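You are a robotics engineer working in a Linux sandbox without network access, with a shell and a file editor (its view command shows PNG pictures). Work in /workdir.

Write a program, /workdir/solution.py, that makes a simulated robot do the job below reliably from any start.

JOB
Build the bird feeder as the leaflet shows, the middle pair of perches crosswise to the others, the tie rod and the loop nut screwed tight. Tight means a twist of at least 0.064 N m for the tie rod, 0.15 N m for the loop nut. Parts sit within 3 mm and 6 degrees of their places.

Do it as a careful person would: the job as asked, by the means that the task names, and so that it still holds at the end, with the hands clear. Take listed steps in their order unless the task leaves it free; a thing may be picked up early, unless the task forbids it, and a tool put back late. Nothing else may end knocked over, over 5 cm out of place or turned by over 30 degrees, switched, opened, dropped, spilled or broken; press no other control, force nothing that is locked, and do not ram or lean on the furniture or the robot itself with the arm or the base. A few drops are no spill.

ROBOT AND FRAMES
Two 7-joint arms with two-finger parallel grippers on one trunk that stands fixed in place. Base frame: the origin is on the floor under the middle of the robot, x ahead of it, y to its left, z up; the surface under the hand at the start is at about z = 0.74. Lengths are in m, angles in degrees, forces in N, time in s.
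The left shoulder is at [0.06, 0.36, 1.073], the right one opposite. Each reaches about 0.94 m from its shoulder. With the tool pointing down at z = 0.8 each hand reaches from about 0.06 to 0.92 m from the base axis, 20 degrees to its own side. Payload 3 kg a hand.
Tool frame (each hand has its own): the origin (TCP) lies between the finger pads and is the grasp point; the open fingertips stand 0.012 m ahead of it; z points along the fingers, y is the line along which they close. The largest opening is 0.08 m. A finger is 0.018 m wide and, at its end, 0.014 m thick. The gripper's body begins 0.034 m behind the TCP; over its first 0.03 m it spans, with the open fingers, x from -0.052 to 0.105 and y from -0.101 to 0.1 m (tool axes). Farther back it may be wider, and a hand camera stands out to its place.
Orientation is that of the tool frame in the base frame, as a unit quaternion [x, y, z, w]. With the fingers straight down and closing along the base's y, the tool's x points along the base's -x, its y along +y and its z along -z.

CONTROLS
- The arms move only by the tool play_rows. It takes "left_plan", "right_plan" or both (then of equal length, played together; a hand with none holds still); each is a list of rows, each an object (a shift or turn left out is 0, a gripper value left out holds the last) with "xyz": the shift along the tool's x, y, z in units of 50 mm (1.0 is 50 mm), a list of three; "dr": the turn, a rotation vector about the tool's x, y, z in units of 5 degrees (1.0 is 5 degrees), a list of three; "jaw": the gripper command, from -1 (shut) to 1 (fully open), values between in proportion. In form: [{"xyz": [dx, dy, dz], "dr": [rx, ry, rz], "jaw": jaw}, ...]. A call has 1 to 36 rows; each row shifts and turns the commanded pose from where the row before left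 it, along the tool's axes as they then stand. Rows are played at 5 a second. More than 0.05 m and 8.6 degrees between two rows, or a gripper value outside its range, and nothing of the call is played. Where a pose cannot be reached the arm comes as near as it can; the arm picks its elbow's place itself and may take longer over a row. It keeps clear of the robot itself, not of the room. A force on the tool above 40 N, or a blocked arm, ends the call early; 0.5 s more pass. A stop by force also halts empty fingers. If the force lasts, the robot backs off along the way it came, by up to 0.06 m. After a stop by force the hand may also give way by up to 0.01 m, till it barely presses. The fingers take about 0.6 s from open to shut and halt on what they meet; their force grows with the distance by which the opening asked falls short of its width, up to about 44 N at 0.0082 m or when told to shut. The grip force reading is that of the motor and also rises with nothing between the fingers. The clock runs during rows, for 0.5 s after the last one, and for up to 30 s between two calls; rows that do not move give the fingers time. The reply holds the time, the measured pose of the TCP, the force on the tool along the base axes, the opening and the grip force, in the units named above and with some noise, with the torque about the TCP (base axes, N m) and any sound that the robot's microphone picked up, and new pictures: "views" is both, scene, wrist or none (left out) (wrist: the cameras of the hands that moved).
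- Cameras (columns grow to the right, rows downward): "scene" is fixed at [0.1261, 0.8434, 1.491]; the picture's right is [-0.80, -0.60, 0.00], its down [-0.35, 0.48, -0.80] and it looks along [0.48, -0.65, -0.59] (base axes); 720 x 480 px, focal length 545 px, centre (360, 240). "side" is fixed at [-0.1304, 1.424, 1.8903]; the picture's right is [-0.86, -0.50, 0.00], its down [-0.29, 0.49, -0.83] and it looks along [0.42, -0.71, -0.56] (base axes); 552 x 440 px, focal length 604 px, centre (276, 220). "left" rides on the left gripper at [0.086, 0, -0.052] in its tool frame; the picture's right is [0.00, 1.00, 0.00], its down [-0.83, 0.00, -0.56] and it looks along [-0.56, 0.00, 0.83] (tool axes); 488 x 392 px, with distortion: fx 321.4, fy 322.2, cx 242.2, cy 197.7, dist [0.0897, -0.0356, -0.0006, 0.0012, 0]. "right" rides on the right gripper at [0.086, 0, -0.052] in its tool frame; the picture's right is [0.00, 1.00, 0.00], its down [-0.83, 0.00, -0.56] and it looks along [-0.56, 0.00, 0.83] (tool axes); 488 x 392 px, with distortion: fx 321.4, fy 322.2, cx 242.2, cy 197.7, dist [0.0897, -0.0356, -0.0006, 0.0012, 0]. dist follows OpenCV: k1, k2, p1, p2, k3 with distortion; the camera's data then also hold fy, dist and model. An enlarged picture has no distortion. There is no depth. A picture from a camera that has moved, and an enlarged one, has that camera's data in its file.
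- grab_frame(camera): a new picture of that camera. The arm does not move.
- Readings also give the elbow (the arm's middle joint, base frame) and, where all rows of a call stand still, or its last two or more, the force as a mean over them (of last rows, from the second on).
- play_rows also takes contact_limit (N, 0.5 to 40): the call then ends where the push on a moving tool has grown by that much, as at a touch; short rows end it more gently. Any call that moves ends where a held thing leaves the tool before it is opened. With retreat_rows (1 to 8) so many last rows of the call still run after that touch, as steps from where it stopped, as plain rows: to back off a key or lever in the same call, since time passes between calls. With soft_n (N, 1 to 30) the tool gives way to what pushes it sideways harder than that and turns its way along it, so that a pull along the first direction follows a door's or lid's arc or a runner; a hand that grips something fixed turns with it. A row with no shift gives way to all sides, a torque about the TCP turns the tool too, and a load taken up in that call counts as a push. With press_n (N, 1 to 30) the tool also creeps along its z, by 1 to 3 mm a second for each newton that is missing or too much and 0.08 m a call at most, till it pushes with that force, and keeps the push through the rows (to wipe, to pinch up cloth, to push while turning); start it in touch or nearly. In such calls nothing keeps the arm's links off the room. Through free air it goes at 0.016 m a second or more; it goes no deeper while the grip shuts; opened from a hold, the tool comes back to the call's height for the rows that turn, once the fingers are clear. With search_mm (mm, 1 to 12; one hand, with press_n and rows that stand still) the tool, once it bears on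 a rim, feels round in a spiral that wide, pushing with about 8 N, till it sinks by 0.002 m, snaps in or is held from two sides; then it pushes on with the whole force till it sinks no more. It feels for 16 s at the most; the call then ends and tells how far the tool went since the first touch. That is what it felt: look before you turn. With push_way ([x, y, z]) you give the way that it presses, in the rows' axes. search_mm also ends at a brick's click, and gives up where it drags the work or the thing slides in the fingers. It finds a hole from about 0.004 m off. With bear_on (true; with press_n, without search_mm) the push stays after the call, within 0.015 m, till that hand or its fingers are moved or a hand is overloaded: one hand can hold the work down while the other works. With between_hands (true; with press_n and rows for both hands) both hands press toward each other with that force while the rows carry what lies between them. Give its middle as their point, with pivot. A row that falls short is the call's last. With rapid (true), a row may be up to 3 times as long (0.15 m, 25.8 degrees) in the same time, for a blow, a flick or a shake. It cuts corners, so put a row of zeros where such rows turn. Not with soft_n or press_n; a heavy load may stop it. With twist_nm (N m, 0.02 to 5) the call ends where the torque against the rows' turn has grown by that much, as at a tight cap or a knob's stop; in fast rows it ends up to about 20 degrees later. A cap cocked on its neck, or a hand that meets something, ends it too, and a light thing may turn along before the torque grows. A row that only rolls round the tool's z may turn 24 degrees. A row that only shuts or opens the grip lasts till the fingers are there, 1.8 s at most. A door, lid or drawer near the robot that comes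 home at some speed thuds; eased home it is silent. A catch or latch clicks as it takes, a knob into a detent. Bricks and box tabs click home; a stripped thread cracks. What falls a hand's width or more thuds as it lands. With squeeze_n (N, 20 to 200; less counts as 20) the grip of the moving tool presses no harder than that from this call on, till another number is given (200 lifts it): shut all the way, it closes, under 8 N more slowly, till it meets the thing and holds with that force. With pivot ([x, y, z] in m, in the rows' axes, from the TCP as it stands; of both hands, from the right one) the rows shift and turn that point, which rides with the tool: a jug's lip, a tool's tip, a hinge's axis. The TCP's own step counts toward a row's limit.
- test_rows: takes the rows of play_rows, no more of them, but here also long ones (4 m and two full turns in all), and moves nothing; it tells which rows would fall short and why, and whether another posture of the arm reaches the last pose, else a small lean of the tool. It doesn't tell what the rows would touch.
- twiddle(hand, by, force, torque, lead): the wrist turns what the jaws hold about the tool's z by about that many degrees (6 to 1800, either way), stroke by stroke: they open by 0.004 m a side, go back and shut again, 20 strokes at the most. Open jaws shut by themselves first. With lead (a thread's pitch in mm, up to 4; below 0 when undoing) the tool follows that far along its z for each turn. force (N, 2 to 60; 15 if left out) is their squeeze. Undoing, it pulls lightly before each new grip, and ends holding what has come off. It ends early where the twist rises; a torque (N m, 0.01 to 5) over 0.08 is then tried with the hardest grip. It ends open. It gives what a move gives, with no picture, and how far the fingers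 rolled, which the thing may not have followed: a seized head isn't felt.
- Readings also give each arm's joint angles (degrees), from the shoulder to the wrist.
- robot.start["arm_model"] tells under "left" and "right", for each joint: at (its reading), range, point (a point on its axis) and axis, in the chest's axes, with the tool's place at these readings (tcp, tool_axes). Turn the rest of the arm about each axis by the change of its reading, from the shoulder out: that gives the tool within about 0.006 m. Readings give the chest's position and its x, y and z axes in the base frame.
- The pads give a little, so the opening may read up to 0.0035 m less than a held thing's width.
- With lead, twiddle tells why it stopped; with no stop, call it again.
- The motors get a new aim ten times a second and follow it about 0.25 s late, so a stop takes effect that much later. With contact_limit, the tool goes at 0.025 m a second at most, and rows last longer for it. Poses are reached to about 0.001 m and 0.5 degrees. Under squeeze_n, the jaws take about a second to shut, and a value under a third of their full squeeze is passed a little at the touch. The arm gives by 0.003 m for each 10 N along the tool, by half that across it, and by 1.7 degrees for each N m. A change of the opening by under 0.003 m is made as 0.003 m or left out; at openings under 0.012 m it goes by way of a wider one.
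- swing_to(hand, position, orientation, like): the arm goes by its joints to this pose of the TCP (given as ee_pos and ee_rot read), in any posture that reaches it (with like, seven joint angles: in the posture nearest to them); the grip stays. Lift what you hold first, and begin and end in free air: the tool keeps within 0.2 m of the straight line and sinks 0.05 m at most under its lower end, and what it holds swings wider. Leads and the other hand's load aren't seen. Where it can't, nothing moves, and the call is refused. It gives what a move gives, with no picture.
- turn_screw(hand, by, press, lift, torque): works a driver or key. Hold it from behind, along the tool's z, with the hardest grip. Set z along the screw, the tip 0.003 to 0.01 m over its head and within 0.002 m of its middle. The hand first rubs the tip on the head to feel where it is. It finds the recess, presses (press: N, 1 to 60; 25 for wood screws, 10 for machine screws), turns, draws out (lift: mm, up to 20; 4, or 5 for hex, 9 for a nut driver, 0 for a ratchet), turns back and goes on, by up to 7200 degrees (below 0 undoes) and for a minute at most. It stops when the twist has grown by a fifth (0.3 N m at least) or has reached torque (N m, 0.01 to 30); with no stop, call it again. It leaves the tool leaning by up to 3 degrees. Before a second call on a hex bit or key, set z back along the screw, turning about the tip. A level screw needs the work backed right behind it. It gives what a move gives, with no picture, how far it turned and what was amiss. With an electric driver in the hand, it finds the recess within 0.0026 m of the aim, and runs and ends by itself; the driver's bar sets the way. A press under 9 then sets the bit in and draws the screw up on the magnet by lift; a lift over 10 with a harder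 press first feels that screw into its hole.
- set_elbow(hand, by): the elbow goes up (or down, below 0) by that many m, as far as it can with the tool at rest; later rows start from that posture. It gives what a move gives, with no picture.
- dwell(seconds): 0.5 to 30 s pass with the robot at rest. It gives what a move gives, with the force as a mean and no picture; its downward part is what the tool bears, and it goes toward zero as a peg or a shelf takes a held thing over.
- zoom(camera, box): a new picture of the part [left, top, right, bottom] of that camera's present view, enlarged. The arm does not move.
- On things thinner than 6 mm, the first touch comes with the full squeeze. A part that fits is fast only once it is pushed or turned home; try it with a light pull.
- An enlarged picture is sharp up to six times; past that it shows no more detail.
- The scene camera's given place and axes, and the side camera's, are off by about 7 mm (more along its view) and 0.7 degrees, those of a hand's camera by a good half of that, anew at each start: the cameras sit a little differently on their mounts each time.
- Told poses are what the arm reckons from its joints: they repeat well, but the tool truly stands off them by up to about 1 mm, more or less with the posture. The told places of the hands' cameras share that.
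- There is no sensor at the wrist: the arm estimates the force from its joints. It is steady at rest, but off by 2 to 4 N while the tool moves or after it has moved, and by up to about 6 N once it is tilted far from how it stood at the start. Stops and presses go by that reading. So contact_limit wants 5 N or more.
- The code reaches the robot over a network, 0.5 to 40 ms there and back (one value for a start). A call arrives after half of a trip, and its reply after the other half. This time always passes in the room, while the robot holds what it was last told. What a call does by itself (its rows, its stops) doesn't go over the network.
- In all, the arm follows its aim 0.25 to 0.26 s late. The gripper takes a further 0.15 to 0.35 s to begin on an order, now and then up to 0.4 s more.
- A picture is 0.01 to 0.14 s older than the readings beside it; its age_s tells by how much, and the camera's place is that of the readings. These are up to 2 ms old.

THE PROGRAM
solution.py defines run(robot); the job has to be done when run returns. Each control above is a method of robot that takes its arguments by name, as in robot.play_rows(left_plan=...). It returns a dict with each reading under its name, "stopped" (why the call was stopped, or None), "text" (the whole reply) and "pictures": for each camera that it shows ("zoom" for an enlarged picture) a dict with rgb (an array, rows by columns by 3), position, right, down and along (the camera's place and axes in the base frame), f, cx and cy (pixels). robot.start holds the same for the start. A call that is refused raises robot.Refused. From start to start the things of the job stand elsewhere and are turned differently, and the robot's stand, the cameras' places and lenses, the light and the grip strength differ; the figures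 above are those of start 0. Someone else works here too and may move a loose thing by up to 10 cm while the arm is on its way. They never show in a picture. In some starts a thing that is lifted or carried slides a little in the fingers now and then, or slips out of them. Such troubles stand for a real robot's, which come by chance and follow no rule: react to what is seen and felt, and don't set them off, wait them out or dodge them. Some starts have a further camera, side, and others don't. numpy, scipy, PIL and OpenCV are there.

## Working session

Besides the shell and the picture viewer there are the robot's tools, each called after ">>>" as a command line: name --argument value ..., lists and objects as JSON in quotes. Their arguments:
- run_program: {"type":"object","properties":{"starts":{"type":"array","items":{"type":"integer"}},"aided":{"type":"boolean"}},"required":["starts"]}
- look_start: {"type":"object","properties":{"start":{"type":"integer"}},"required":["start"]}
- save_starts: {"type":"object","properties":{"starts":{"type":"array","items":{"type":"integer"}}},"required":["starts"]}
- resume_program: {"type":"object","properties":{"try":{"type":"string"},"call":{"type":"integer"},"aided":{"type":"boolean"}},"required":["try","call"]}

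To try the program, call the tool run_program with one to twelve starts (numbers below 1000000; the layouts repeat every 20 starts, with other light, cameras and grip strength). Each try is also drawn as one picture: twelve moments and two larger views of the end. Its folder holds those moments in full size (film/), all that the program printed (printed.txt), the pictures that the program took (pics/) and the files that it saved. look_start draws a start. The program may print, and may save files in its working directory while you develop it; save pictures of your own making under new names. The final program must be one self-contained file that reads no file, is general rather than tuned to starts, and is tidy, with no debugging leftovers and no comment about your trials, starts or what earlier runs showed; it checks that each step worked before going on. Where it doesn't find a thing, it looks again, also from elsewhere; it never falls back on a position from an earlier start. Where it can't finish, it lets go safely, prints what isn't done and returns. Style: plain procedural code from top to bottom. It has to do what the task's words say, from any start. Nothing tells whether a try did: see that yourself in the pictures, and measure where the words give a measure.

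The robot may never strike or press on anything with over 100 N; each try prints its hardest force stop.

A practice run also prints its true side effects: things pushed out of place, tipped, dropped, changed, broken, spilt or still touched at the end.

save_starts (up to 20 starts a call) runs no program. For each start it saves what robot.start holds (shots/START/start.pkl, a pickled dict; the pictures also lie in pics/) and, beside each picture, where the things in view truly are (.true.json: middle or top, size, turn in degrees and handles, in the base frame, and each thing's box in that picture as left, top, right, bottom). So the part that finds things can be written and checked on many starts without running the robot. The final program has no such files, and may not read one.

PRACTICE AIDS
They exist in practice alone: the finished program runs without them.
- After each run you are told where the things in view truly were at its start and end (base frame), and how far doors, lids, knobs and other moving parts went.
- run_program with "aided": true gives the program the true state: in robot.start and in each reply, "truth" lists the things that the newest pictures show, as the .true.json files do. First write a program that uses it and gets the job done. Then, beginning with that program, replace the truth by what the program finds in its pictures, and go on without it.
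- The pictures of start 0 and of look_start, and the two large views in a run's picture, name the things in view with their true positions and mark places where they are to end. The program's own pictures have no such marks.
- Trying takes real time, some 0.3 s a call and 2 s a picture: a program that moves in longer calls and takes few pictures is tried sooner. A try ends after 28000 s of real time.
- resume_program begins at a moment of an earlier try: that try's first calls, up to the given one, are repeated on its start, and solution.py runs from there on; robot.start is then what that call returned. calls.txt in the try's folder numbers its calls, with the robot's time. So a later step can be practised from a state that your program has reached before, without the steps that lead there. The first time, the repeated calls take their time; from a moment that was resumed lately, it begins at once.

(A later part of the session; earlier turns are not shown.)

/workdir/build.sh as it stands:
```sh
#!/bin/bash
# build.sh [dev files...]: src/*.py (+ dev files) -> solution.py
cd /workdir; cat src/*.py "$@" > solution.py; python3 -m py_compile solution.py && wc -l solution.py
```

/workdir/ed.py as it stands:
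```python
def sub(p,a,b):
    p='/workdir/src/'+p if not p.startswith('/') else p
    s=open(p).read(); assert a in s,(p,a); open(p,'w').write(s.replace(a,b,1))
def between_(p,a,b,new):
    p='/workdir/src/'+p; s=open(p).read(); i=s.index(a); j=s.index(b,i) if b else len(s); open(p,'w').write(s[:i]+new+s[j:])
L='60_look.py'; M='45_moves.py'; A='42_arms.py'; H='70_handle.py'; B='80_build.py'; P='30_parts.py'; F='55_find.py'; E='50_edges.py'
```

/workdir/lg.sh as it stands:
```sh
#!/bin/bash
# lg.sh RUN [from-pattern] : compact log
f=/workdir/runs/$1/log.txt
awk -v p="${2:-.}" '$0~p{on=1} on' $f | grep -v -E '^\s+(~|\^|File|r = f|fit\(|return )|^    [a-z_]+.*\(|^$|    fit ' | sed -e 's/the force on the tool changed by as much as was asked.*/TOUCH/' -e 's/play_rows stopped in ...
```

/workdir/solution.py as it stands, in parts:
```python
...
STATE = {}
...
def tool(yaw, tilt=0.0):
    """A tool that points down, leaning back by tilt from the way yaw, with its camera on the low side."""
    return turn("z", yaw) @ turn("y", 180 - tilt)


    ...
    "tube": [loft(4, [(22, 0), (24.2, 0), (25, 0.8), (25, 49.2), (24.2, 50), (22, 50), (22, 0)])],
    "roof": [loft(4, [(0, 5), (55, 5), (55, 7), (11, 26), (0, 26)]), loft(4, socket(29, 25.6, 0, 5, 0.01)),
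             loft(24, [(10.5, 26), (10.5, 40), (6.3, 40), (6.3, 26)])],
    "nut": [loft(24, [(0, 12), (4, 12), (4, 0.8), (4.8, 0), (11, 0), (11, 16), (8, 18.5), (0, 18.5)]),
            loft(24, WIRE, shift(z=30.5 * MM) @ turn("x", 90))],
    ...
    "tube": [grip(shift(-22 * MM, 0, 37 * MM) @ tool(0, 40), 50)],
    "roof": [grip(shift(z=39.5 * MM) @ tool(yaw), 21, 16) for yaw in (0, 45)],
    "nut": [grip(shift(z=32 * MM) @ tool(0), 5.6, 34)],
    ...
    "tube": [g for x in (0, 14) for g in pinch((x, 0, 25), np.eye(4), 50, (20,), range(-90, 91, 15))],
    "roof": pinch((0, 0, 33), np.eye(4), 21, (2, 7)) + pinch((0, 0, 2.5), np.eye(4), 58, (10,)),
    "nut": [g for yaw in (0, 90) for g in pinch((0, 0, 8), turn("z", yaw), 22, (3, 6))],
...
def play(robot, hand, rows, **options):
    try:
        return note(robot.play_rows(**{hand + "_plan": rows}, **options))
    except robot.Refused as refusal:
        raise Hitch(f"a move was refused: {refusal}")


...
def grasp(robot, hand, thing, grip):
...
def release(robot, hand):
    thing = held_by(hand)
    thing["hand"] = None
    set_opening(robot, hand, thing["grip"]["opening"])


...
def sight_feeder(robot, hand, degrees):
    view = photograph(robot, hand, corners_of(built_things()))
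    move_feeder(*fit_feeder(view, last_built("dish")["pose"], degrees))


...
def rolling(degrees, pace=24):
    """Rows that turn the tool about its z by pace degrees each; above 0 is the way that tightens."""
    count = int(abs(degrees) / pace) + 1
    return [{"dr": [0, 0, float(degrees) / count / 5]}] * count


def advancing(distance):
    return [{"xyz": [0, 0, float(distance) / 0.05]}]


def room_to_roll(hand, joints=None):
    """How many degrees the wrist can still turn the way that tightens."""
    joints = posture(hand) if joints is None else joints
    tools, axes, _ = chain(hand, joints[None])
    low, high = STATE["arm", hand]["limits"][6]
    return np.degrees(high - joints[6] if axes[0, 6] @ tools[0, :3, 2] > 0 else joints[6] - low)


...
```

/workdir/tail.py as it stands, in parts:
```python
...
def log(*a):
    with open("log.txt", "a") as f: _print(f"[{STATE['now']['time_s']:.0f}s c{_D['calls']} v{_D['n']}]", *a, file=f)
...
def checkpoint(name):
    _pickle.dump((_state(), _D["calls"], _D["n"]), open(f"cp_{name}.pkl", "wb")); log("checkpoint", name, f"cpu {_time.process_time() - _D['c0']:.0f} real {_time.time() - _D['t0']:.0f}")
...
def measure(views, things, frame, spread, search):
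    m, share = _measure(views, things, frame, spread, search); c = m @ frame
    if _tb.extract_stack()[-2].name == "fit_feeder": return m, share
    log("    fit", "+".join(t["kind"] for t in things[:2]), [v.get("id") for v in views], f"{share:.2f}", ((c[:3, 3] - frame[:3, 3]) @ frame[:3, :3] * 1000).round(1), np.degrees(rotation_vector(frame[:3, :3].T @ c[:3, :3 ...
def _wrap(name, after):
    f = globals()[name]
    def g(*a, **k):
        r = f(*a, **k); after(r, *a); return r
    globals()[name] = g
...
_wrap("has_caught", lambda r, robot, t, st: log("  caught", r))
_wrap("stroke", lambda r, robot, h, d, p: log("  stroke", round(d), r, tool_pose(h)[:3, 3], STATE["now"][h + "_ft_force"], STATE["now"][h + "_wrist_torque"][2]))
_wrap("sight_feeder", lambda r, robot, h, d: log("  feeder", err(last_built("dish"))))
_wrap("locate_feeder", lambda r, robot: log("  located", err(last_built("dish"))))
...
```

View /workdir/v/a.png

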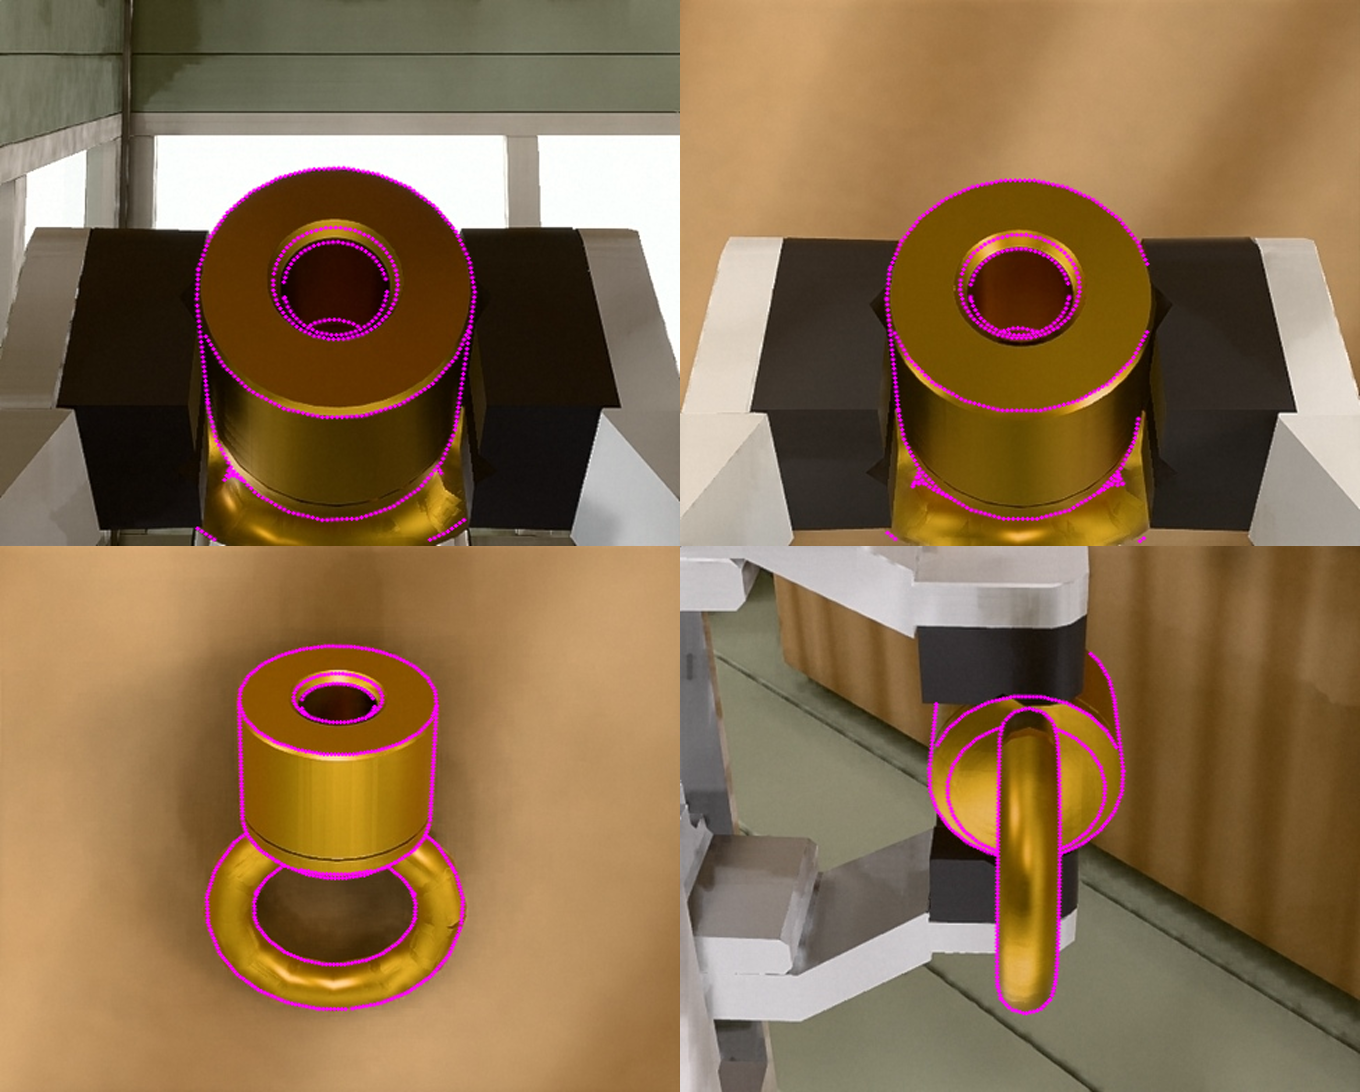

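```bash
cd /workdir && cat > e31.py <<'EOF'
from ed import *
sub(P,'''(55, 7), (11, 26), (0, 26)]''','''(55, 7), (11.5, 26.6), (0, 26.6)]''')
sub(P,'''[(10.5, 26), (10.5, 40), (6.3, 40), (6.3, 26)]''','''[(11.9, 26.6), (11.9, 40), (6.6, 40), (6.6, 26.6)]''')
sub(P,'''(4, 0.8), (4.8, 0), (11, 0), (11, 16), (8, 18.5), (0, 18.5)]''','''(4, 1), (5.1, 0), (10.4, 0), (10.9, 0.5), (10.9, 16), (8.6, 18.3), (0, 18.3)]''')
sub(P,'''tool(yaw), 21, 16)''','''tool(yaw), 24, 14)''')
sub(P,'''np.eye(4), 21, (2, 7))''','''np.eye(4), 24, (2, 7))''')
sub('/workdir/tail.py','''_wrap("stroke", lambda r, robot, h, d, p: log("  stroke", round(d), r,''','''_wrap("turns_along", lambda r, robot, h, lean: log("  turns along", r))
_wrap("stroke", lambda r, robot, h, d, p, *a: log("  stroke", round(d), round(r),''')
sub('/workdir/tail.py','lambda r, robot, h, d: log("  feeder"','lambda r, robot, h, *d: log("  feeder"')
sub('/workdir/tail.py','''== "fit_feeder": return m, share''','''== "fit_feeder" or _tb.extract_stack()[-3].name == "fit_feeder": return m, share''')
EOF
python3 e31.py; cat > d_exp.py <<'EOF'

def _exp(r, robot, h, nut):
    if not r: return
    checkpoint("tight")
    for lean in (None, 0.0, 0.0045, 0.009):
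        play(robot, h, rolling(-180 * (room_to_roll(h) < 140)))
        if lean is not None: grasp(robot, h, nut, nut["grip"]); play(robot, h, advancing(lean))
        T=[]; F=[]
        for k in range(12):
            play(robot, h, rolling(5.9, 6) + [{}] * 2); T.append(STATE["now"][h + "_wrist_torque"][2]); F.append(STATE["now"][h + "_ft_force"][2])
        if lean is None: play(robot, h, rolling(-12 * 5.9))
        else: play(robot, h, advancing(-lean)); release(robot, h)
        log("  EXP", lean, "torque %.3f +- %.3f" % (np.mean(T[2:]), np.std(T[2:])), "force %.1f" % np.mean(F[2:]), T)
        sight_feeder(robot, h, -96, 88)
_wrap("screw_nut", _exp)
EOF
./build.sh tail.py d_exp.py && python3 -c "
import ast;ast.parse(open('solution.py').read())" && python3 t13.py 0 2 4 6 7 2>&1 | tail -12 | cut -c1-250
```

```text
2320 solution.py
0 ro:R(0.7) co:relay(0.8) bl:R(2.2) pe:L[d83 w2 0s](2.2) pe:R[d-97 w5 0s](2.4) tu:L(1.4) bl:L(1.6) pe:R[d173 w34 1s](2.6) pe:R[d-67 w1 1s]60(3.8) tu:L(1.5) bl:L(1.8) pe:relay[d23 w16 1s](0.8) pe:relay[d-157 w21 1s](1.0) tu:L(1.1) ro:L(0.9) nu:handl(0
2 ro:R(0.7) co:L(1.8) bl:L(2.2) pe:R[d170 w34 1s](2.2) pe:L[d170 w31 1s]180(3.9) tu:L(1.3) bl:L(1.3) pe:L[d80 w5 0s](2.0) pe:R[d-100 w14 1s](2.5) tu:L(1.6) bl:L(1.4) pe:L[d170 w32 1s](2.2) pe:NONE0[d-70 w9 1s]60(2.3) tu:L(1.7) ro:L(0.9) nu:handr(0.2)
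4 ro:R(0.7) co:L(1.8) bl:L(2.4) pe:R[d-66 w2 1s]60(4.1) pe:R[d-66 w2 1s]180(4.2) tu:L(1.4) bl:L(1.7) pe:R[d-156 w6 0s](3.5) pe:R[d-66 w3 1s]90(4.2) tu:L(1.3) bl:L(1.8) pe:relay[d24 w25 1s](0.8) pe:relay[d-156 w7 1s](1.7) tu:L(1.1) ro:L(0.9) nu:handr(
6 ro:handr(0.2) co:L(1.8) bl:L(1.8) pe:L[d91 w2 0s](2.1) pe:R[d-89 w5 1s](2.2) tu:L(1.5) bl:R(1.4) pe:R[d-179 w36 1s](2.4) pe:L[d1 w19 1s](3.2) tu:L(1.4) bl:L(1.6) pe:relay[d91 w4 0s](0.8) pe:relay[d-89 w10 1s](0.8) tu:L(1.1) ro:L(1.0) nu:handr(0.2) 
7 ro:R(0.7) co:L(1.7) bl:L(2.2) pe:R[d-65 w8 1s](2.3) pe:L[d115 w0 1s](3.5) tu:L(1.8) bl:L(1.9) pe:R[d-155 w7 1s](3.1) pe:R[d-35 w18 1s]60(3.7) tu:L(1.4) bl:relay(0.6) pe:relay[d55 w8 1s](0.9) pe:relay[d-125 w1 0s](1.9) tu:L(1.1) ro:L(1.5) nu:handr(0
```

>>> run_program --starts '[20,22,24,26,27,29]' --aided true

```text
start 20: the program ran to its end; ended at 1311 s after 762 calls; force stops 1, the hardest at 56 N; side effects: bf loop is still touched; picture: runs/024_start20/film.png
truly, at the start (base frame, m): feeder dish middle [0.595, 0.028, 0.75], turned 173.0 degrees; seed cone middle [0.492, 0.382, 0.754], turned 149.0 degrees; port block middle [0.38, 0.133, 0.759], turned -79.0 degrees; perch middle [0.73, -0.099, 0.746], turned 173.0 degrees; perch middle [0.632, -0.17, 0.761], turned 179.0 degrees; seed tube middle [0.38, 0.28, 0.765], turned 109.0 degrees; port block middle [0.48, 0.233, 0.759], turned -104.0 degrees; perch middle [0.632, -0.206, 0.761], turned 179.0 degrees; perch middle [0.631, -0.242, 0.761], turned 179.0 degrees; seed tube middle [0.407, 0.404, 0.765], turned 107.0 degrees; port block middle [0.615, 0.203, 0.759], turned -148.0 degrees; perch middle [0.631, -0.278, 0.761], turned 179.0 degrees; perch middle [0.63, -0.314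, 0.761], turned 179.0 degrees; seed tube middle [0.571, 0.369, 0.765], turned -57.0 degrees; feeder roof middle [0.448, -0.159, 0.76], turned -12.0 degrees; tie rod middle [0.652, -0.361, 0.888], turned -91.0 degrees
truly, at the end (base frame, m): feeder dish middle [0.464, 0.551, 0.751], turned -42.0 degrees; seed cone middle [0.464, 0.55, 0.775], turned 64.0 degrees; port block middle [0.464, 0.55, 0.775], turned 138.0 degrees; perch middle [0.419, 0.592, 0.765], turned 137.0 degrees; perch middle [0.424, 0.505, 0.843], turned -132.0 degrees; seed tube middle [0.464, 0.551, 0.892], turned -42.0 degrees; port block middle [0.464, 0.551, 0.931], turned 139.0 degrees; perch middle [0.509, 0.51, 0.766], turned -42.0 degrees; perch middle [0.509, 0.511, 0.923], turned -41.0 degrees; seed tube middle [0.462, 0.551, 0.97], turned -41.0 degrees; port block middle [0.464, 0.55, 0.853], turned 48.0 degrees; perch middle [0.505, 0.596, 0.844], turned 48.0 degrees; perch middle [0.418, 0.591, 0.921], turned 139.0 degrees; seed tube middle [0.464, 0.551, 0.814], turned 138.0 degrees; feeder roof middle [0.461, 0.551, 1.01], turned -131.0 degrees; tie rod middle [0.462, 0.551, 0.897], turned -102.0 degrees

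start 22: the program ran to its end; ended at 194 s after 88 calls; force stops 0; side effects: bf rod is still touched; picture: runs/024_start22/film.png
truly, at the start (base frame, m): feeder dish middle [0.664, 0.045, 0.75], turned -10.0 degrees; seed cone middle [0.483, 0.389, 0.754], turned -168.0 degrees; port block middle [0.441, 0.234, 0.759], turned 166.0 degrees; perch middle [0.832, 0.036, 0.746], turned 86.0 degrees; perch middle [0.614, -0.125, 0.761], turned 170.0 degrees; seed tube middle [0.785, 0.345, 0.765], turned 77.0 degrees; port block middle [0.655, 0.201, 0.759], turned -90.0 degrees; perch middle [0.607, -0.16, 0.761], turned 170.0 degrees; perch middle [0.601, -0.195, 0.761], turned 170.0 degrees; seed tube middle [0.548, 0.273, 0.765], turned 133.0 degrees; port block middle [0.491, 0.026, 0.759], turned 66.0 degrees; perch middle [0.595, -0.231, 0.761], turned 170.0 degrees; perch middle [0.616, -0.436, 0.746], turned -13.0 degrees; seed tube middle [0.765, 0.186, 0.765], turned 149.0 degrees; feeder roof middle [0.469, -0.203, 0.76], turned 85.0 degrees; tie rod middle [0.603, -0.316, 0.888], turned -100.0 degrees
truly, at the end (base frame, m): feeder dish middle [0.33, -0.58, 0.902], turned 15.0 degrees; seed cone middle [0.483, 0.389, 0.754], turned -168.0 degrees; port block middle [0.441, 0.234, 0.759], turned 166.0 degrees; perch middle [0.832, 0.036, 0.746], turned 86.0 degrees; perch middle [0.614, -0.125, 0.761], turned 170.0 degrees; seed tube middle [0.785, 0.345, 0.765], turned 77.0 degrees; port block middle [0.655, 0.201, 0.759], turned -90.0 degrees; perch middle [0.607, -0.16, 0.761], turned 170.0 degrees; perch middle [0.601, -0.195, 0.761], turned 170.0 degrees; seed tube middle [0.548, 0.273, 0.765], turned 133.0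 degrees; port block middle [0.491, 0.026, 0.759], turned 66.0 degrees; perch middle [0.595, -0.231, 0.761], turned 170.0 degrees; perch middle [0.616, -0.436, 0.746], turned -13.0 degrees; seed tube middle [0.765, 0.186, 0.765], turned 149.0 degrees; feeder roof middle [0.469, -0.203, 0.76], turned 85.0 degrees; tie rod middle [0.33, -0.58, 1.054], turned -153.0 degrees

start 24: the program ran to its end; ended at 203 s after 92 calls; force stops 0; side effects: none; picture: runs/024_start24/film.png
truly, at the start (base frame, m): feeder dish middle [0.44, -0.048, 0.75], turned -6.0 degrees; seed cone middle [0.392, 0.41, 0.754], turned 57.0 degrees; port block middle [0.47, 0.294, 0.759], turned 85.0 degrees; perch middle [0.779, -0.152, 0.746], turned -45.0 degrees; perch middle [0.657, -0.126, 0.761], turned 172.0 degrees; seed tube middle [0.53, 0.175, 0.765], turned -42.0 degrees; port block middle [0.622, 0.315, 0.759], turned -174.0 degrees; perch middle [0.652, -0.161, 0.761], turned 172.0 degrees; perch middle [0.647, -0.197, 0.761], turned 172.0 degrees; seed tube middle [0.408, 0.087, 0.765], turned 161.0 degrees; port block middle [0.662, 0.166, 0.759], turned -82.0 degrees; perch middle [0.642, -0.232, 0.761], turned 172.0 degrees; perch middle [0.637, -0.268, 0.761], turned 172.0 degrees; seed tube middle [0.561, 0.46, 0.765], turned 57.0 degrees; feeder roof middle [0.613, 0.035, 0.76], turned -1.0 degrees; tie rod middle [0.653, -0.318, 0.888], turned -98.0 degrees
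truly, at the end (base frame, m): feeder dish middle [0.68, -0.54, 0.75], turned 38.0 degrees; seed cone middle [0.392, 0.41, 0.754], turned 57.0 degrees; port block middle [0.47, 0.294, 0.759], turned 85.0 degrees; perch middle [0.779, -0.152, 0.746], turned -45.0 degrees; perch middle [0.657, -0.126, 0.761], turned 172.0 degrees; seed tube middle [0.53, 0.175, 0.765], turned -42.0 degrees; port block middle [0.622, 0.315, 0.759], turned -174.0 degrees; perch middle [0.652, -0.161, 0.761], turned 172.0 degrees; perch middle [0.647, -0.197, 0.761], turned 172.0 degrees; seed tube middle [0.408, 0.087, 0.765], turned 161.0 degrees; port block middle [0.662, 0.166, 0.759], turned -82.0 degrees; perch middle [0.642, -0.232, 0.761], turned 172.0 degrees; perch middle [0.637, -0.268, 0.761], turned 172.0 degrees; seed tube middle [0.561, 0.46, 0.765], turned 57.0 degrees; feeder roof middle [0.613, 0.035, 0.76], turned -1.0 degrees; tie rod middle [0.68, -0.54, 0.902], turned -153.0 degrees

start 26: the program ran to its end; ended at 1379 s after 701 calls; force stops 0; side effects: none; picture: runs/024_start26/film.png
truly, at the start (base frame, m): feeder dish middle [0.614, 0.254, 0.75], turned 1.0 degrees; seed cone middle [0.605, 0.507, 0.754], turned -43.0 degrees; port block middle [0.382, 0.329, 0.759], turned -67.0 degrees; perch middle [0.611, -0.021, 0.746], turned -24.0 degrees; perch middle [0.727, -0.075, 0.761], turned 164.0 degrees; seed tube middle [0.449, 0.465, 0.765], turned 126.0 degrees; port block middle [0.496, 0.639, 0.759], turned -115.0 degrees; perch middle [0.717, -0.109, 0.761], turned 164.0 degrees; perch middle [0.707, -0.144, 0.761], turned 164.0 degrees; seed tube middle [0.463, 0.173, 0.765], turned 154.0 degrees; port block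 middle [0.626, 0.072, 0.759], turned 18.0 degrees; perch middle [0.697, -0.178, 0.761], turned 164.0 degrees; perch middle [0.686, -0.213, 0.761], turned 164.0 degrees; seed tube middle [0.386, 0.551, 0.765], turned -175.0 degrees; feeder roof middle [0.428, 0.002, 0.76], turned 56.0 degrees; tie rod middle [0.695, -0.264, 0.888], turned -106.0 degrees
truly, at the end (base frame, m): feeder dish middle [0.607, 0.256, 0.75], turned -94.0 degrees; seed cone middle [0.606, 0.257, 0.774], turned 97.0 degrees; port block middle [0.426, 0.166, 0.759], turned 7.0 degrees; perch middle [0.6, 0.462, 0.746], turned 91.0 degrees; perch middle [0.61, 0.317, 0.765], turned 86.0 degrees; seed tube middle [0.449, 0.465, 0.765], turned 126.0 degrees; port block middle [0.615, 0.255, 0.854], turned 177.0 degrees; perch middle [0.602, 0.196, 0.765], turned -94.0 degrees; perch middle [0.702, -0.143, 0.761], turned 168.0 degrees; seed tube middle [0.606, 0.256, 0.813], turned 176.0 degrees; port block middle [0.606, 0.256, 0.774], turned -94.0 degrees; perch middle [0.553, 0.258, 0.852], turned 177.0 degrees; perch middle [0.583, -0.069, 0.746], turned 8.0 degrees; seed tube middle [0.386, 0.551, 0.765], turned -175.0 degrees; feeder roof middle [0.428, 0.002, 0.76], turned 56.0 degrees; tie rod middle [0.607, 0.256, 0.896], turned -33.0 degrees

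start 27: the program ran to its end; ended at 1324 s after 760 calls; force stops 1, the hardest at 66 N; side effects: bf loop is still touched; picture: runs/024_start27/film.png
truly, at the start (base frame, m): feeder dish middle [0.42, 0.068, 0.75], turned -65.0 degrees; seed cone middle [0.539, 0.428, 0.754], turned -138.0 degrees; port block middle [0.339, 0.299, 0.759], turned 110.0 degrees; perch middle [0.584, -0.078, 0.746], turned -20.0 degrees; perch middle [0.666, -0.092, 0.761], turned -179.0 degrees; seed tube middle [0.629, 0.168, 0.765], turned -10.0 degrees; port block middle [0.329, 0.46, 0.759], turned 34.0 degrees; perch middle [0.667, -0.128, 0.761], turned -179.0 degrees; perch middle [0.667, -0.164, 0.761], turned -179.0 degrees; seed tube middle [0.559, 0.337, 0.765], turned 126.0 degrees; port block middle [0.639, 0.039, 0.759], turned 161.0 degrees; perch middle [0.668, -0.2, 0.761], turned -179.0 degrees; perch middle [0.668, -0.236, 0.761], turned -179.0 degrees; seed tube middle [0.444, 0.27, 0.765], turned -161.0 degrees; feeder roof middle [0.377, -0.141, 0.76], turned -136.0 degrees; tie rod middle [0.692, -0.283, 0.888], turned -89.0 degrees
truly, at the end (base frame, m): feeder dish middle [0.443, 0.513, 0.75], turned 131.0 degrees; seed cone middle [0.443, 0.512, 0.774], turned -24.0 degrees; port block middle [0.444, 0.512, 0.93], turned 131.0 degrees; perch middle [0.484, 0.466, 0.922], turned -49.0 degrees; perch middle [0.398, 0.472, 0.843], turned -139.0 degrees; seed tube middle [0.443, 0.512, 0.813], turned 131.0 degrees; port block middle [0.444, 0.512, 0.852], turned -139.0 degrees; perch middle [0.403, 0.558, 0.765], turned 131.0 degrees; perch middle [0.483, 0.467, 0.766], turned -49.0 degrees; seed tube middle [0.444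, 0.512, 0.891], turned -49.0 degrees; port block middle [0.443, 0.513, 0.774], turned -49.0 degrees; perch middle [0.49, 0.552, 0.843], turned 41.0 degrees; perch middle [0.404, 0.558, 0.921], turned 131.0 degrees; seed tube middle [0.443, 0.513, 0.969], turned 41.0 degrees; feeder roof middle [0.442, 0.513, 1.009], turned 41.0 degrees; tie rod middle [0.442, 0.513, 0.896], turned -48.0 degrees

start 29: the program ran to its end; ended at 191 s after 89 calls; force stops 0; side effects: bf rod is still touched; picture: runs/024_start29/film.png
truly, at the start (base frame, m): feeder dish middle [0.435, 0.002, 0.75], turned 95.0 degrees; seed cone middle [0.327, 0.399, 0.754], turned 38.0 degrees; port block middle [0.335, 0.229, 0.759], turned -26.0 degrees; perch middle [0.609, 0.052, 0.746], turned 76.0 degrees; perch middle [0.638, -0.12, 0.746], turned -83.0 degrees; seed tube middle [0.512, 0.262, 0.765], turned -15.0 degrees; port block middle [0.281, 0.08, 0.759], turned 4.0 degrees; perch middle [0.537, -0.197, 0.761], turned 180.0 degrees; perch middle [0.537, -0.233, 0.761], turned 180.0 degrees; seed tube middle [0.445, 0.345, 0.765], turned -12.0 degrees; port block middle [0.598, 0.141, 0.759], turned -72.0 degrees; perch middle [0.537, -0.269, 0.761], turned 180.0 degrees; perch middle [0.537, -0.305, 0.761], turned 180.0 degrees; seed tube middle [0.594, 0.314, 0.765], turned -145.0 degrees; feeder roof middle [0.37, -0.191, 0.76], turned 106.0 degrees; tie rod middle [0.56, -0.352, 0.888], turned -90.0 degrees
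truly, at the end (base frame, m): feeder dish middle [0.33, -0.58, 0.901], turned 134.0 degrees; seed cone middle [0.327, 0.399, 0.754], turned 38.0 degrees; port block middle [0.335, 0.229, 0.759], turned -26.0 degrees; perch middle [0.609, 0.052, 0.746], turned 76.0 degrees; perch middle [0.638, -0.12, 0.746], turned -83.0 degrees; seed tube middle [0.512, 0.262, 0.765], turned -15.0 degrees; port block middle [0.281, 0.08, 0.759], turned 4.0 degrees; perch middle [0.537, -0.197, 0.761], turned 180.0 degrees; perch middle [0.537, -0.233, 0.761], turned 180.0 degrees; seed tube middle [0.445, 0.345, 0.765], turned -12.0 degrees; port block middle [0.598, 0.141, 0.759], turned -72.0 degrees; perch middle [0.537, -0.269, 0.761], turned 180.0 degrees; perch middle [0.537, -0.305, 0.761], turned 180.0 degrees; seed tube middle [0.594, 0.314, 0.765], turned -145.0 degrees; feeder roof middle [0.37, -0.191, 0.76], turned 106.0 degrees; tie rod middle [0.33, -0.58, 1.054], turned -153.0 degrees
```

```bash
cd /workdir && ./lg.sh 024_start22 "caught" 220 | head -40; echo; ./lg.sh 024_start20 "STEP 15" 200 | tail -32
```

```text
[134s c69 v23]   caught False
[139s c72 v24] PRINT Fitting the rod: the dish isn't where it was seen.
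[139s c72 v24] checkpoint h1 cpu 45 real 218
[148s c76 v25] PRINT Fitting the rod: the feeder isn't where it was seen.
[148s c76 v25] checkpoint h2 cpu 51 real 234
[156s c78 v26] PRINT Fitting the rod: the feeder isn't where it was seen.
[156s c78 v26] checkpoint h3 cpu 58 real 249
[164s c80 v27] PRINT Fitting the rod: the feeder isn't where it was seen.
[164s c80 v27] checkpoint h4 cpu 64 real 265
[171s c82 v28] PRINT Fitting the rod: the feeder isn't where it was seen.
[171s c82 v28] checkpoint h5 cpu 71 real 281
[178s c84 v29] PRINT Fitting the rod: the feeder isn't where it was seen.
[178s c84 v29] checkpoint h6 cpu 78 real 299
[186s c86 v30] PRINT Fitting the rod: the feeder isn't where it was seen.
[186s c86 v30] PRINT Stopped, as the rod can't be fitted. Not fitted: rod, cone, block, perch, perch, tube, block, perch, perch, tube, block, perch, perch, tube, roof, nut.
[194s c88 v31]   hold err [ 1.  -0.9  0.8] lean 0.3/0 yaw -0.1/-153.0
[194s c88 v31] PRINT The right hand stays where it is: there is no way to put the rod down.
[194s c88 v31] checkpoint end cpu 84 real 321

[1120s c700 v155]   looked nut [('nut', 0.72, 'no truth')]
[1126s c703 v156]   sharpen right nut no truth
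[1132s c708 v156]   grasp right nut 0.021
[1135s c710 v157]   hold no truth
[1143s c715 v159]   hold no truth
[1149s c719 v159]   grasp left nut 0.0055
[1154s c722 v159]   handed over from right
[1154s c723 v160]   hold no truth
[1158s c726 v161]   hold no truth
[1158s c727 v162]   rod top [0.596  0.0308 1.0415] axis [0.5951 0.0324]
[1168s c735 v162]   descend True [-0.1  0.2  6.3] [-2.7, 1.7, 10.2]
[1173s c738 v162]   stroke 197 192 [0.5974 0.0297 1.0674] [1.4, -2.4, 9.4] 0.22
[1176s c741 v163]   caught False
[1181s c744 v164]   hold no truth
[1181s c745 v165] PRINT Fitting the nut: the tie rod isn't where it was seen.
[1181s c745 v165] checkpoint h2 cpu 158 real 1319
[1188s c749 v166] PRINT Fitting the nut: the feeder isn't where it was seen.
[1188s c749 v166] checkpoint h3 cpu 172 real 1361
[1203s c751 v167] PRINT Fitting the nut: the feeder isn't where it was seen.
[1203s c751 v167] checkpoint h4 cpu 197 real 1427
[1228s c753 v168] PRINT Fitting the nut: the feeder isn't where it was seen.
[1228s c753 v168] checkpoint h5 cpu 212 real 1513
[1244s c755 v169] PRINT Fitting the nut: the feeder isn't where it was seen.
[1244s c755 v169] checkpoint h6 cpu 226 real 1577
[1259s c757 v170] PRINT Fitting the nut: the feeder isn't where it was seen.
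[1259s c757 v170] checkpoint h7 cpu 250 real 1648
[1283s c759 v171] PRINT Fitting the nut: the feeder isn't where it was seen.
[1283s c759 v171] PRINT Stopped, as the nut can't be fitted. Not fitted: nut.
[1283s c760 v172]   hold no truth
[1309s c762 v172]   ! swing_to stopped (left hand): the force on the tool passed its limit at 56 N (the readings are from stops so far: 1, the hardest at 56 N
[1311s c762 v172] PRINT The left hand stays where it is: a swing fell short: stopped (left hand): the force on the tool passed its limit at 56 N (the readings are from after the stop); the commanded p
[1311s c762 v172] checkpoint end cpu 274 real 1828
```

```bash
cd /workdir && for r in 22 24 29 26 20 27; do echo == $r; grep -B4 -A1 "caught" runs/024_start$r/log.txt | grep -E "descend|stroke|fit|caught" | cut -c1-150 | head -9; done; grep -B3 "caught" runs/022_start*/log.txt | grep -E "fit" | cut -c1-150
```

```text
== 22
[125s c63 v22]   descend True [-0.3  0.6  7.9] [-4.6, 1.9, 9.8]
[132s c66 v22]   stroke 317 303 [0.6667 0.0457 1.0184] [-2.6, 3.9, 7.0] -0.02
[134s c69 v23]     fit dish [23] 0.79 [ 0.5 -3.8  0.9] [-0.2  0.4  1.7]
[134s c69 v23]   caught False
[139s c72 v24]     fit dish [24] 0.38 [-1.8 -3.4  0.6] [-0.   0.1  0.9]
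== 24
[125s c59 v22]   descend True [0.1 0.8 8. ] [-1.1, 3.1, 10.2]
[132s c62 v22]   stroke 309 307 [ 0.4406 -0.0482  1.0188] [-3.4, 4.2, 11.3] -0.18
[134s c65 v23]     fit dish [23] 0.86 [-1.1 -0.2  1.1] [0.1 0.3 1.2]
[134s c65 v23]   caught False
[138s c68 v24]     fit dish [24] 0.28 [-3.4 -1.8  1.4] [ 0.  -0.   1.7]
== 29
[126s c64 v22]   descend True [-0.1  0.3  8.1] [-2.6, -0.6, 6.4]
[133s c67 v22]   stroke 316 316 [0.4367 0.004  1.0192] [-1.0, 1.8, 8.4] -0.02
[135s c70 v23]     fit dish [23] 0.89 [-1.3 -0.5  2.6] [ 0.1  0.5 -0.1]
[135s c70 v23]   caught False
[139s c73 v24]     fit dish [24] 0.33 [-5.3 -1.4  0.9] [-0.   0.1  0.2]
== 26
[154s c73 v24]   descend False [ 0.6 -0.6  8.9] [0.7, 0.9, 0.5]
[161s c76 v24]   stroke 306 306 [0.6143 0.2533 1.0183] [1.0, -0.7, -0.4] 0.02
[164s c79 v25]     fit dish [25] 0.85 [-0.5  1.2  7.5] [ 0.3  0.  -0.3]
[164s c79 v25]   caught True
== 20
[123s c62 v22]   descend False [0.4 0.4 8.5] [-0.3, 2.5, 0.1]
[130s c65 v22]   stroke 311 290 [0.5951 0.028  1.0194] [0.2, 4.5, 0.4] -0.07
[132s c68 v23]     fit dish [23] 0.80 [1.  1.5 6. ] [ 0.2 -0.2 -1. ]
[132s c68 v23]   caught True
[1168s c735 v162]   descend True [-0.1  0.2  6.3] [-2.7, 1.7, 10.2]
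[1173s c738 v162]   stroke 197 192 [0.5974 0.0297 1.0674] [1.4, -2.4, 9.4] 0.22
[1176s c741 v163]     fit roof [163] 0.88 [-2.1  0.3  0.1] [ 0.   0.2 -1. ]
[1176s c741 v163]   caught False
[1181s c744 v164]     fit nut [164] 0.75 [-0.2  0.   1.1] [-0.6 -0.3 -0. ]
== 27
[123s c65 v22]   descend False [-0.9 -0.6  8.3] [-1.0, -0.5, 0.8]
[130s c68 v22]   stroke 295 293 [0.4204 0.0677 1.0186] [-0.3, 0.2, 0.9] 0.0
[132s c71 v23]     fit dish [23] 0.87 [-1.4 -0.2  6.2] [ 0.1 -0.1  0.2]
[132s c71 v23]   caught True
[1158s c733 v161]   descend True [-0.1 -0.2  4.1] [0.3, 0.3, 2.9]
[1163s c736 v161]   stroke 152 150 [0.4221 0.0654 1.0646] [0.1, 2.2, 3.8] 0.14
[1165s c739 v162]     fit roof [162] 0.86 [ 3.3 -0.7  2.2] [-0.4  1.4 -0.3]
[1165s c739 v162]   caught False
[1169s c742 v163]     fit nut [163] 0.88 [ 2.1  0.  -0.9] [-0.3  1.1 -0.2]
runs/022_start1/log.txt-[131s c70 v23]     fit dish [23] 0.85 [-1.3 -1.1  6.3] [ 0.2 -0.  -1.8]
runs/022_start10/log.txt-[140s c75 v23]     fit dish [23] 0.85 [1.6 1.3 6.1] [ 0.3 -0.4 -0.4]
runs/022_start3/log.txt-[134s c67 v23]     fit dish [23] 0.83 [ 0.3 -2.5  6.7] [0.  0.2 0.6]
runs/022_start5/log.txt-[132s c73 v23]     fit dish [23] 0.84 [0.3 0.1 6.1] [-0.   0.4 -3.6]
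runs/022_start8/log.txt-[134s c69 v23]     fit dish [23] 0.89 [-0.9  1.5  6.8] [-0.1 -0.1  0.3]
runs/022_start8/log.txt-[1125s c718 v155]     fit roof [155] 0.85 [4.7 0.5 3.7] [ 0.3 -0.6  0.3]
```

```bash
cd /workdir && for r in 20 26 27; do echo == $r; grep -E "PRINT|turned|turns along" runs/024_start$r/log.txt | grep -v Watching | cut -c1-150 | head -16; done; ./lg.sh 024_start26 "STEP 7" 190 | head -70
```

```text
== 20
[232s c115 v25]   turns along True
[801s c481 v108] PRINT Fitting the block: the fingers have missed the block.
[1181s c745 v165] PRINT Fitting the nut: the tie rod isn't where it was seen.
[1188s c749 v166] PRINT Fitting the nut: the feeder isn't where it was seen.
[1203s c751 v167] PRINT Fitting the nut: the feeder isn't where it was seen.
[1228s c753 v168] PRINT Fitting the nut: the feeder isn't where it was seen.
[1244s c755 v169] PRINT Fitting the nut: the feeder isn't where it was seen.
[1259s c757 v170] PRINT Fitting the nut: the feeder isn't where it was seen.
[1283s c759 v171] PRINT Fitting the nut: the feeder isn't where it was seen.
[1283s c759 v171] PRINT Stopped, as the nut can't be fitted. Not fitted: nut.
[1311s c762 v172] PRINT The left hand stays where it is: a swing fell short: stopped (left hand): the force on the tool passed its limit at 56 N (the 
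== 26
[19s c18 v8] PRINT A view is left out: no camera can be brought to look there
[264s c126 v27]   turns along True
[499s c267 v56]   turned 60 err [-0.7 -1.9  0. ] lean 0.0/0 yaw -94.0/-94.0
[627s c356 v76] PRINT Fitting the block: the block has slipped out of the fingers.
[757s c432 v99] PRINT Fitting the perch: the right arm finds no clear way.
[785s c439 v102] PRINT Fitting the perch: the right arm finds no clear way.
[896s c503 v116] PRINT Fitting the perch: the perch has slipped out of the fingers.
[1076s c598 v139] PRINT Fitting the perch: the perch doesn't go into its seat.
[1130s c615 v143] PRINT Fitting the perch: the perch can't be fitted as it was held.
[1188s c635 v148] PRINT Fitting the perch: the perch has met something on its way down.
[1245s c652 v152] PRINT Fitting the perch: the perch can't be fitted as it was held.
[1303s c673 v157] PRINT Fitting the perch: the perch has met something on its way down.
[1359s c690 v160] PRINT Fitting the perch: the perch has met something on its way down.
[1359s c690 v160] PRINT Stopped, as the perch can't be fitted. Not fitted: perch, tube, block, perch, perch, tube, roof, nut.
== 27
[231s c118 v25]   turns along True
[675s c406 v90] PRINT Fitting the perch: the left arm finds no clear way.
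[724s c436 v99] PRINT Looking from elsewhere: the left arm finds no clear way
[724s c436 v99] PRINT Looking from elsewhere: the left arm finds no clear way
[724s c436 v99] PRINT Looking from elsewhere: the left arm finds no clear way
[724s c436 v99] PRINT Looking from elsewhere: the left arm finds no clear way
[724s c436 v99] PRINT Fitting the tube: no camera can be brought to look there.
[1169s c743 v164] PRINT Fitting the nut: the tie rod isn't where it was seen.
[1175s c747 v165] PRINT Fitting the nut: the feeder isn't where it was seen.
[1200s c749 v166] PRINT Fitting the nut: the feeder isn't where it was seen.
[1224s c751 v167] PRINT Fitting the nut: the feeder isn't where it was seen.
[1248s c753 v168] PRINT Fitting the nut: the feeder isn't where it was seen.
[1272s c755 v169] PRINT Fitting the nut: the feeder isn't where it was seen.
[1297s c757 v170] PRINT Fitting the nut: the feeder isn't where it was seen.
[1297s c757 v170] PRINT Stopped, as the nut can't be fitted. Not fitted: nut.
[1324s c760 v171] PRINT The left hand stays where it is: a swing fell short: stopped (left hand): the force on the tool passed its limit at 66 N (the 
[730s c417 v96] STEP 7 perch
[740s c421 v97]   looked perch [('perch', 0.5, 'err [ 0.6  1.  10.2] lean 179.7/2 yaw 159.5/160.0'), ('perch', 0.76, 'err [ 1.5  0.7 -2.4] lean 2.2/2 yaw 159.0/159.0'), ('perch', 0.73, 'err 
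[746s c424 v98]   sharpen right perch err [ 1.1 -0.1 -1.1] lean 2.0/2 yaw 159.3/159.0
[754s c430 v98]   grasp right perch 0.0133
[757s c432 v99]   hold err [-0.7 -0.1 -0.4] lean 1.4/1 yaw 159.4/160.0
[757s c432 v99] PRINT Fitting the perch: the right arm finds no clear way.
[757s c432 v99] checkpoint h2 cpu 131 real 809
[781s c437 v101]   located err [ 0.2 -1.3  0. ] lean 0.0/0 yaw -93.8/-94.0
[781s c438 v102]   hold err [ 0.1 -0.2  0.4] lean 21.9/22 yaw -179.4/-179.0
[785s c439 v102] PRINT Fitting the perch: the right arm finds no clear way.
[785s c439 v102] checkpoint h3 cpu 147 real 851
[805s c443 v104]   located err [ 0.6 -1.9  0. ] lean 0.0/0 yaw -93.7/-94.0
[805s c444 v105]   hold err [ 0.  -0.4  0.2] lean 22.0/22 yaw -179.5/-179.0
[817s c449 v105]   watcher left [0.4366 0.4647 0.9487] perch way 177
[819s c452 v107]   hold err [-1.   0.4 -1. ] lean 0.2/3 yaw 177.3/177.0
[819s c452 v107]   support err [0.4 0.6 0.1] lean 0.0/0 yaw -3.8/176.0
[821s c455 v109]   hold err [-1.2  0.4 -0.2] lean 0.5/2 yaw 176.3/176.0
[821s c455 v109]   support err [0.5 0.6 0.1] lean 0.0/0 yaw -3.8/176.0
[829s c462 v109]   descend True [0.2 0.1 0.3] [0.2, -1.2, 1.8]
[834s c467 v111]   seated True err [-3.1  0.3  0.6] lean 5.2/6 yaw 176.1/176.0
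[834s c467 v111] checkpoint s8 cpu 166 real 919
[834s c467 v111] STEP 8 perch
[843s c473 v112]   looked perch [('perch', 0.74, 'err [ 1.  -0.7 -1.1] lean 2.1/2 yaw 159.0/159.0')]
[852s c476 v113]   sharpen right perch err [ 0.5 -0.4 -0.4] lean 2.0/2 yaw 158.9/159.0
[859s c482 v113]   grasp right perch 0.0069
[862s c484 v114]   hold err [-0.7  0.8 -0.1] lean 0.7/1 yaw 158.9/159.0
[874s c490 v114]   put down right
[877s c493 v115]   looked perch [('perch', 0.74, 'err [-0.8  0.  -0.7] lean 13.0/13 yaw 44.6/45.0')]
[887s c498 v116]   sharpen left perch err [-0.7 -0.8 -0.1] lean 13.8/13 yaw 45.3/45.0
[894s c502 v116]   grasp left perch 0.0131
[894s c503 v116]   ! row 5 (left hand): the held thing left the tool; the commanded pose is now the  
[896s c503 v116] PRINT Fitting the perch: the perch has slipped out of the fingers.
[896s c503 v116] checkpoint h4 cpu 172 real 978
[919s c508 v118]   located err [ 0.9 -2.1  0. ] lean 0.0/0 yaw -95.0/-94.0
[919s c508 v118]   at place None
[959s c528 v127]   looked perch [('perch', 0.78, 'err [-0.3  0.3 -0.9] lean 13.1/13 yaw -24.5/-24.0')]
[970s c533 v128]   sharpen left perch err [-0.6 -0.9 -0. ] lean 13.6/13 yaw -23.7/-24.0
[976s c536 v128]   grasp left perch 0.0133
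[978s c538 v129]   hold err [ 0.6 -1.9 -1. ] lean 12.4/13 yaw -23.3/-23.0
[989s c544 v129]   put down left
[993s c547 v130]   looked perch [('perch', 0.52, 'err [-0.1 -0.6 -0.1] lean 179.9/180 yaw -61.5/-63.0')]
[1006s c553 v131]   sharpen right perch err [-0.5 -0.2  0.4] lean 179.8/180 yaw -63.3/-63.0
[1016s c559 v131]   grasp right perch 0.0067
[1019s c561 v132]   hold err [-0.2  0.6 -0.1] lean 179.4/180 yaw -63.1/-64.0
[1032s c567 v134]   hold err [-0.9 -1.6  0.6] lean 103.6/101 yaw 91.6/92.0
[1038s c572 v134]   grasp left perch 0.0133
[1045s c575 v134]   handed over from right
[1045s c576 v135]   hold err [-0.2 -0.2 -0.3] lean 101.3/101 yaw 90.3/91.0
[1058s c582 v135]   watcher right [0.6702 0.0005 0.9484] perch way -4
[1060s c585 v137]   hold err [ 0.5 -0.2  0.4] lean 10.2/10 yaw -4.1/-4.0
[1060s c585 v137]   support err [ 0.2 -1.1  0.3] lean 0.0/0 yaw -3.6/176.0
[1065s c588 v139]   hold err [-0.3 -0.9  0.2] lean 0.8/1 yaw -3.6/-4.0
[1065s c588 v139]   support err [-0.  -1.   0.6] lean 0.0/1 yaw -3.6/176.0
[1072s c596 v139]   ! row 3 (left hand): the arm was blocked (forearm on something outside); the comm the left forearm leant on something, up to 45 N hardest press of base, trunk or arm so f
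[1075s c598 v139]   ! row 2 (left hand): TOUCH
[1076s c598 v139]   descend False [ 1.5 -0.2  4.8] [-1.2, 2.8, 2.2]
[1076s c598 v139] PRINT Fitting the perch: the perch doesn't go into its seat.
[1076s c598 v139] checkpoint h5 cpu 222 real 1195
[1104s c605 v141]   located err [-0.4  1.   0. ] lean 0.0/0 yaw -96.1/-94.0
[1104s c606 v142]   hold err [ 0.5 -0.8 -0.3] lean 5.6/6 yaw -179.8/180.0
[1104s c607 v143]   hold err [ 0.5 -0.8 -0.3] lean 5.6/6 yaw -179.8/180.0
[1130s c615 v143]   put down left
[1130s c615 v143] PRINT Fitting the perch: the perch can't be fitted as it was held.
[1130s c615 v143] checkpoint h6 cpu 246 real 1275
[1152s c619 v145]   located err [ 0.  -0.6  0. ] lean 0.0/0 yaw -92.1/-94.0
[1164s c622 v146]   looked perch [('perch', 0.7, 'err [ 0.3 -0.6 -0.1] lean 13.1/13 yaw 90.4/90.0')]
[1169s c625 v147]   sharpen left perch err [-0.5 -1.7 -1.5] lean 14.6/13 yaw 90.5/90.0
[1174s c628 v147]   grasp left perch 0.0131
[1177s c630 v148]   hold err [ 0.2  0.5 -0.4] lean 10.6/13 yaw 90.2/90.0
[1185s c633 v148]   watcher right [0.7012 0.0183 0.9696] perch way -1
```

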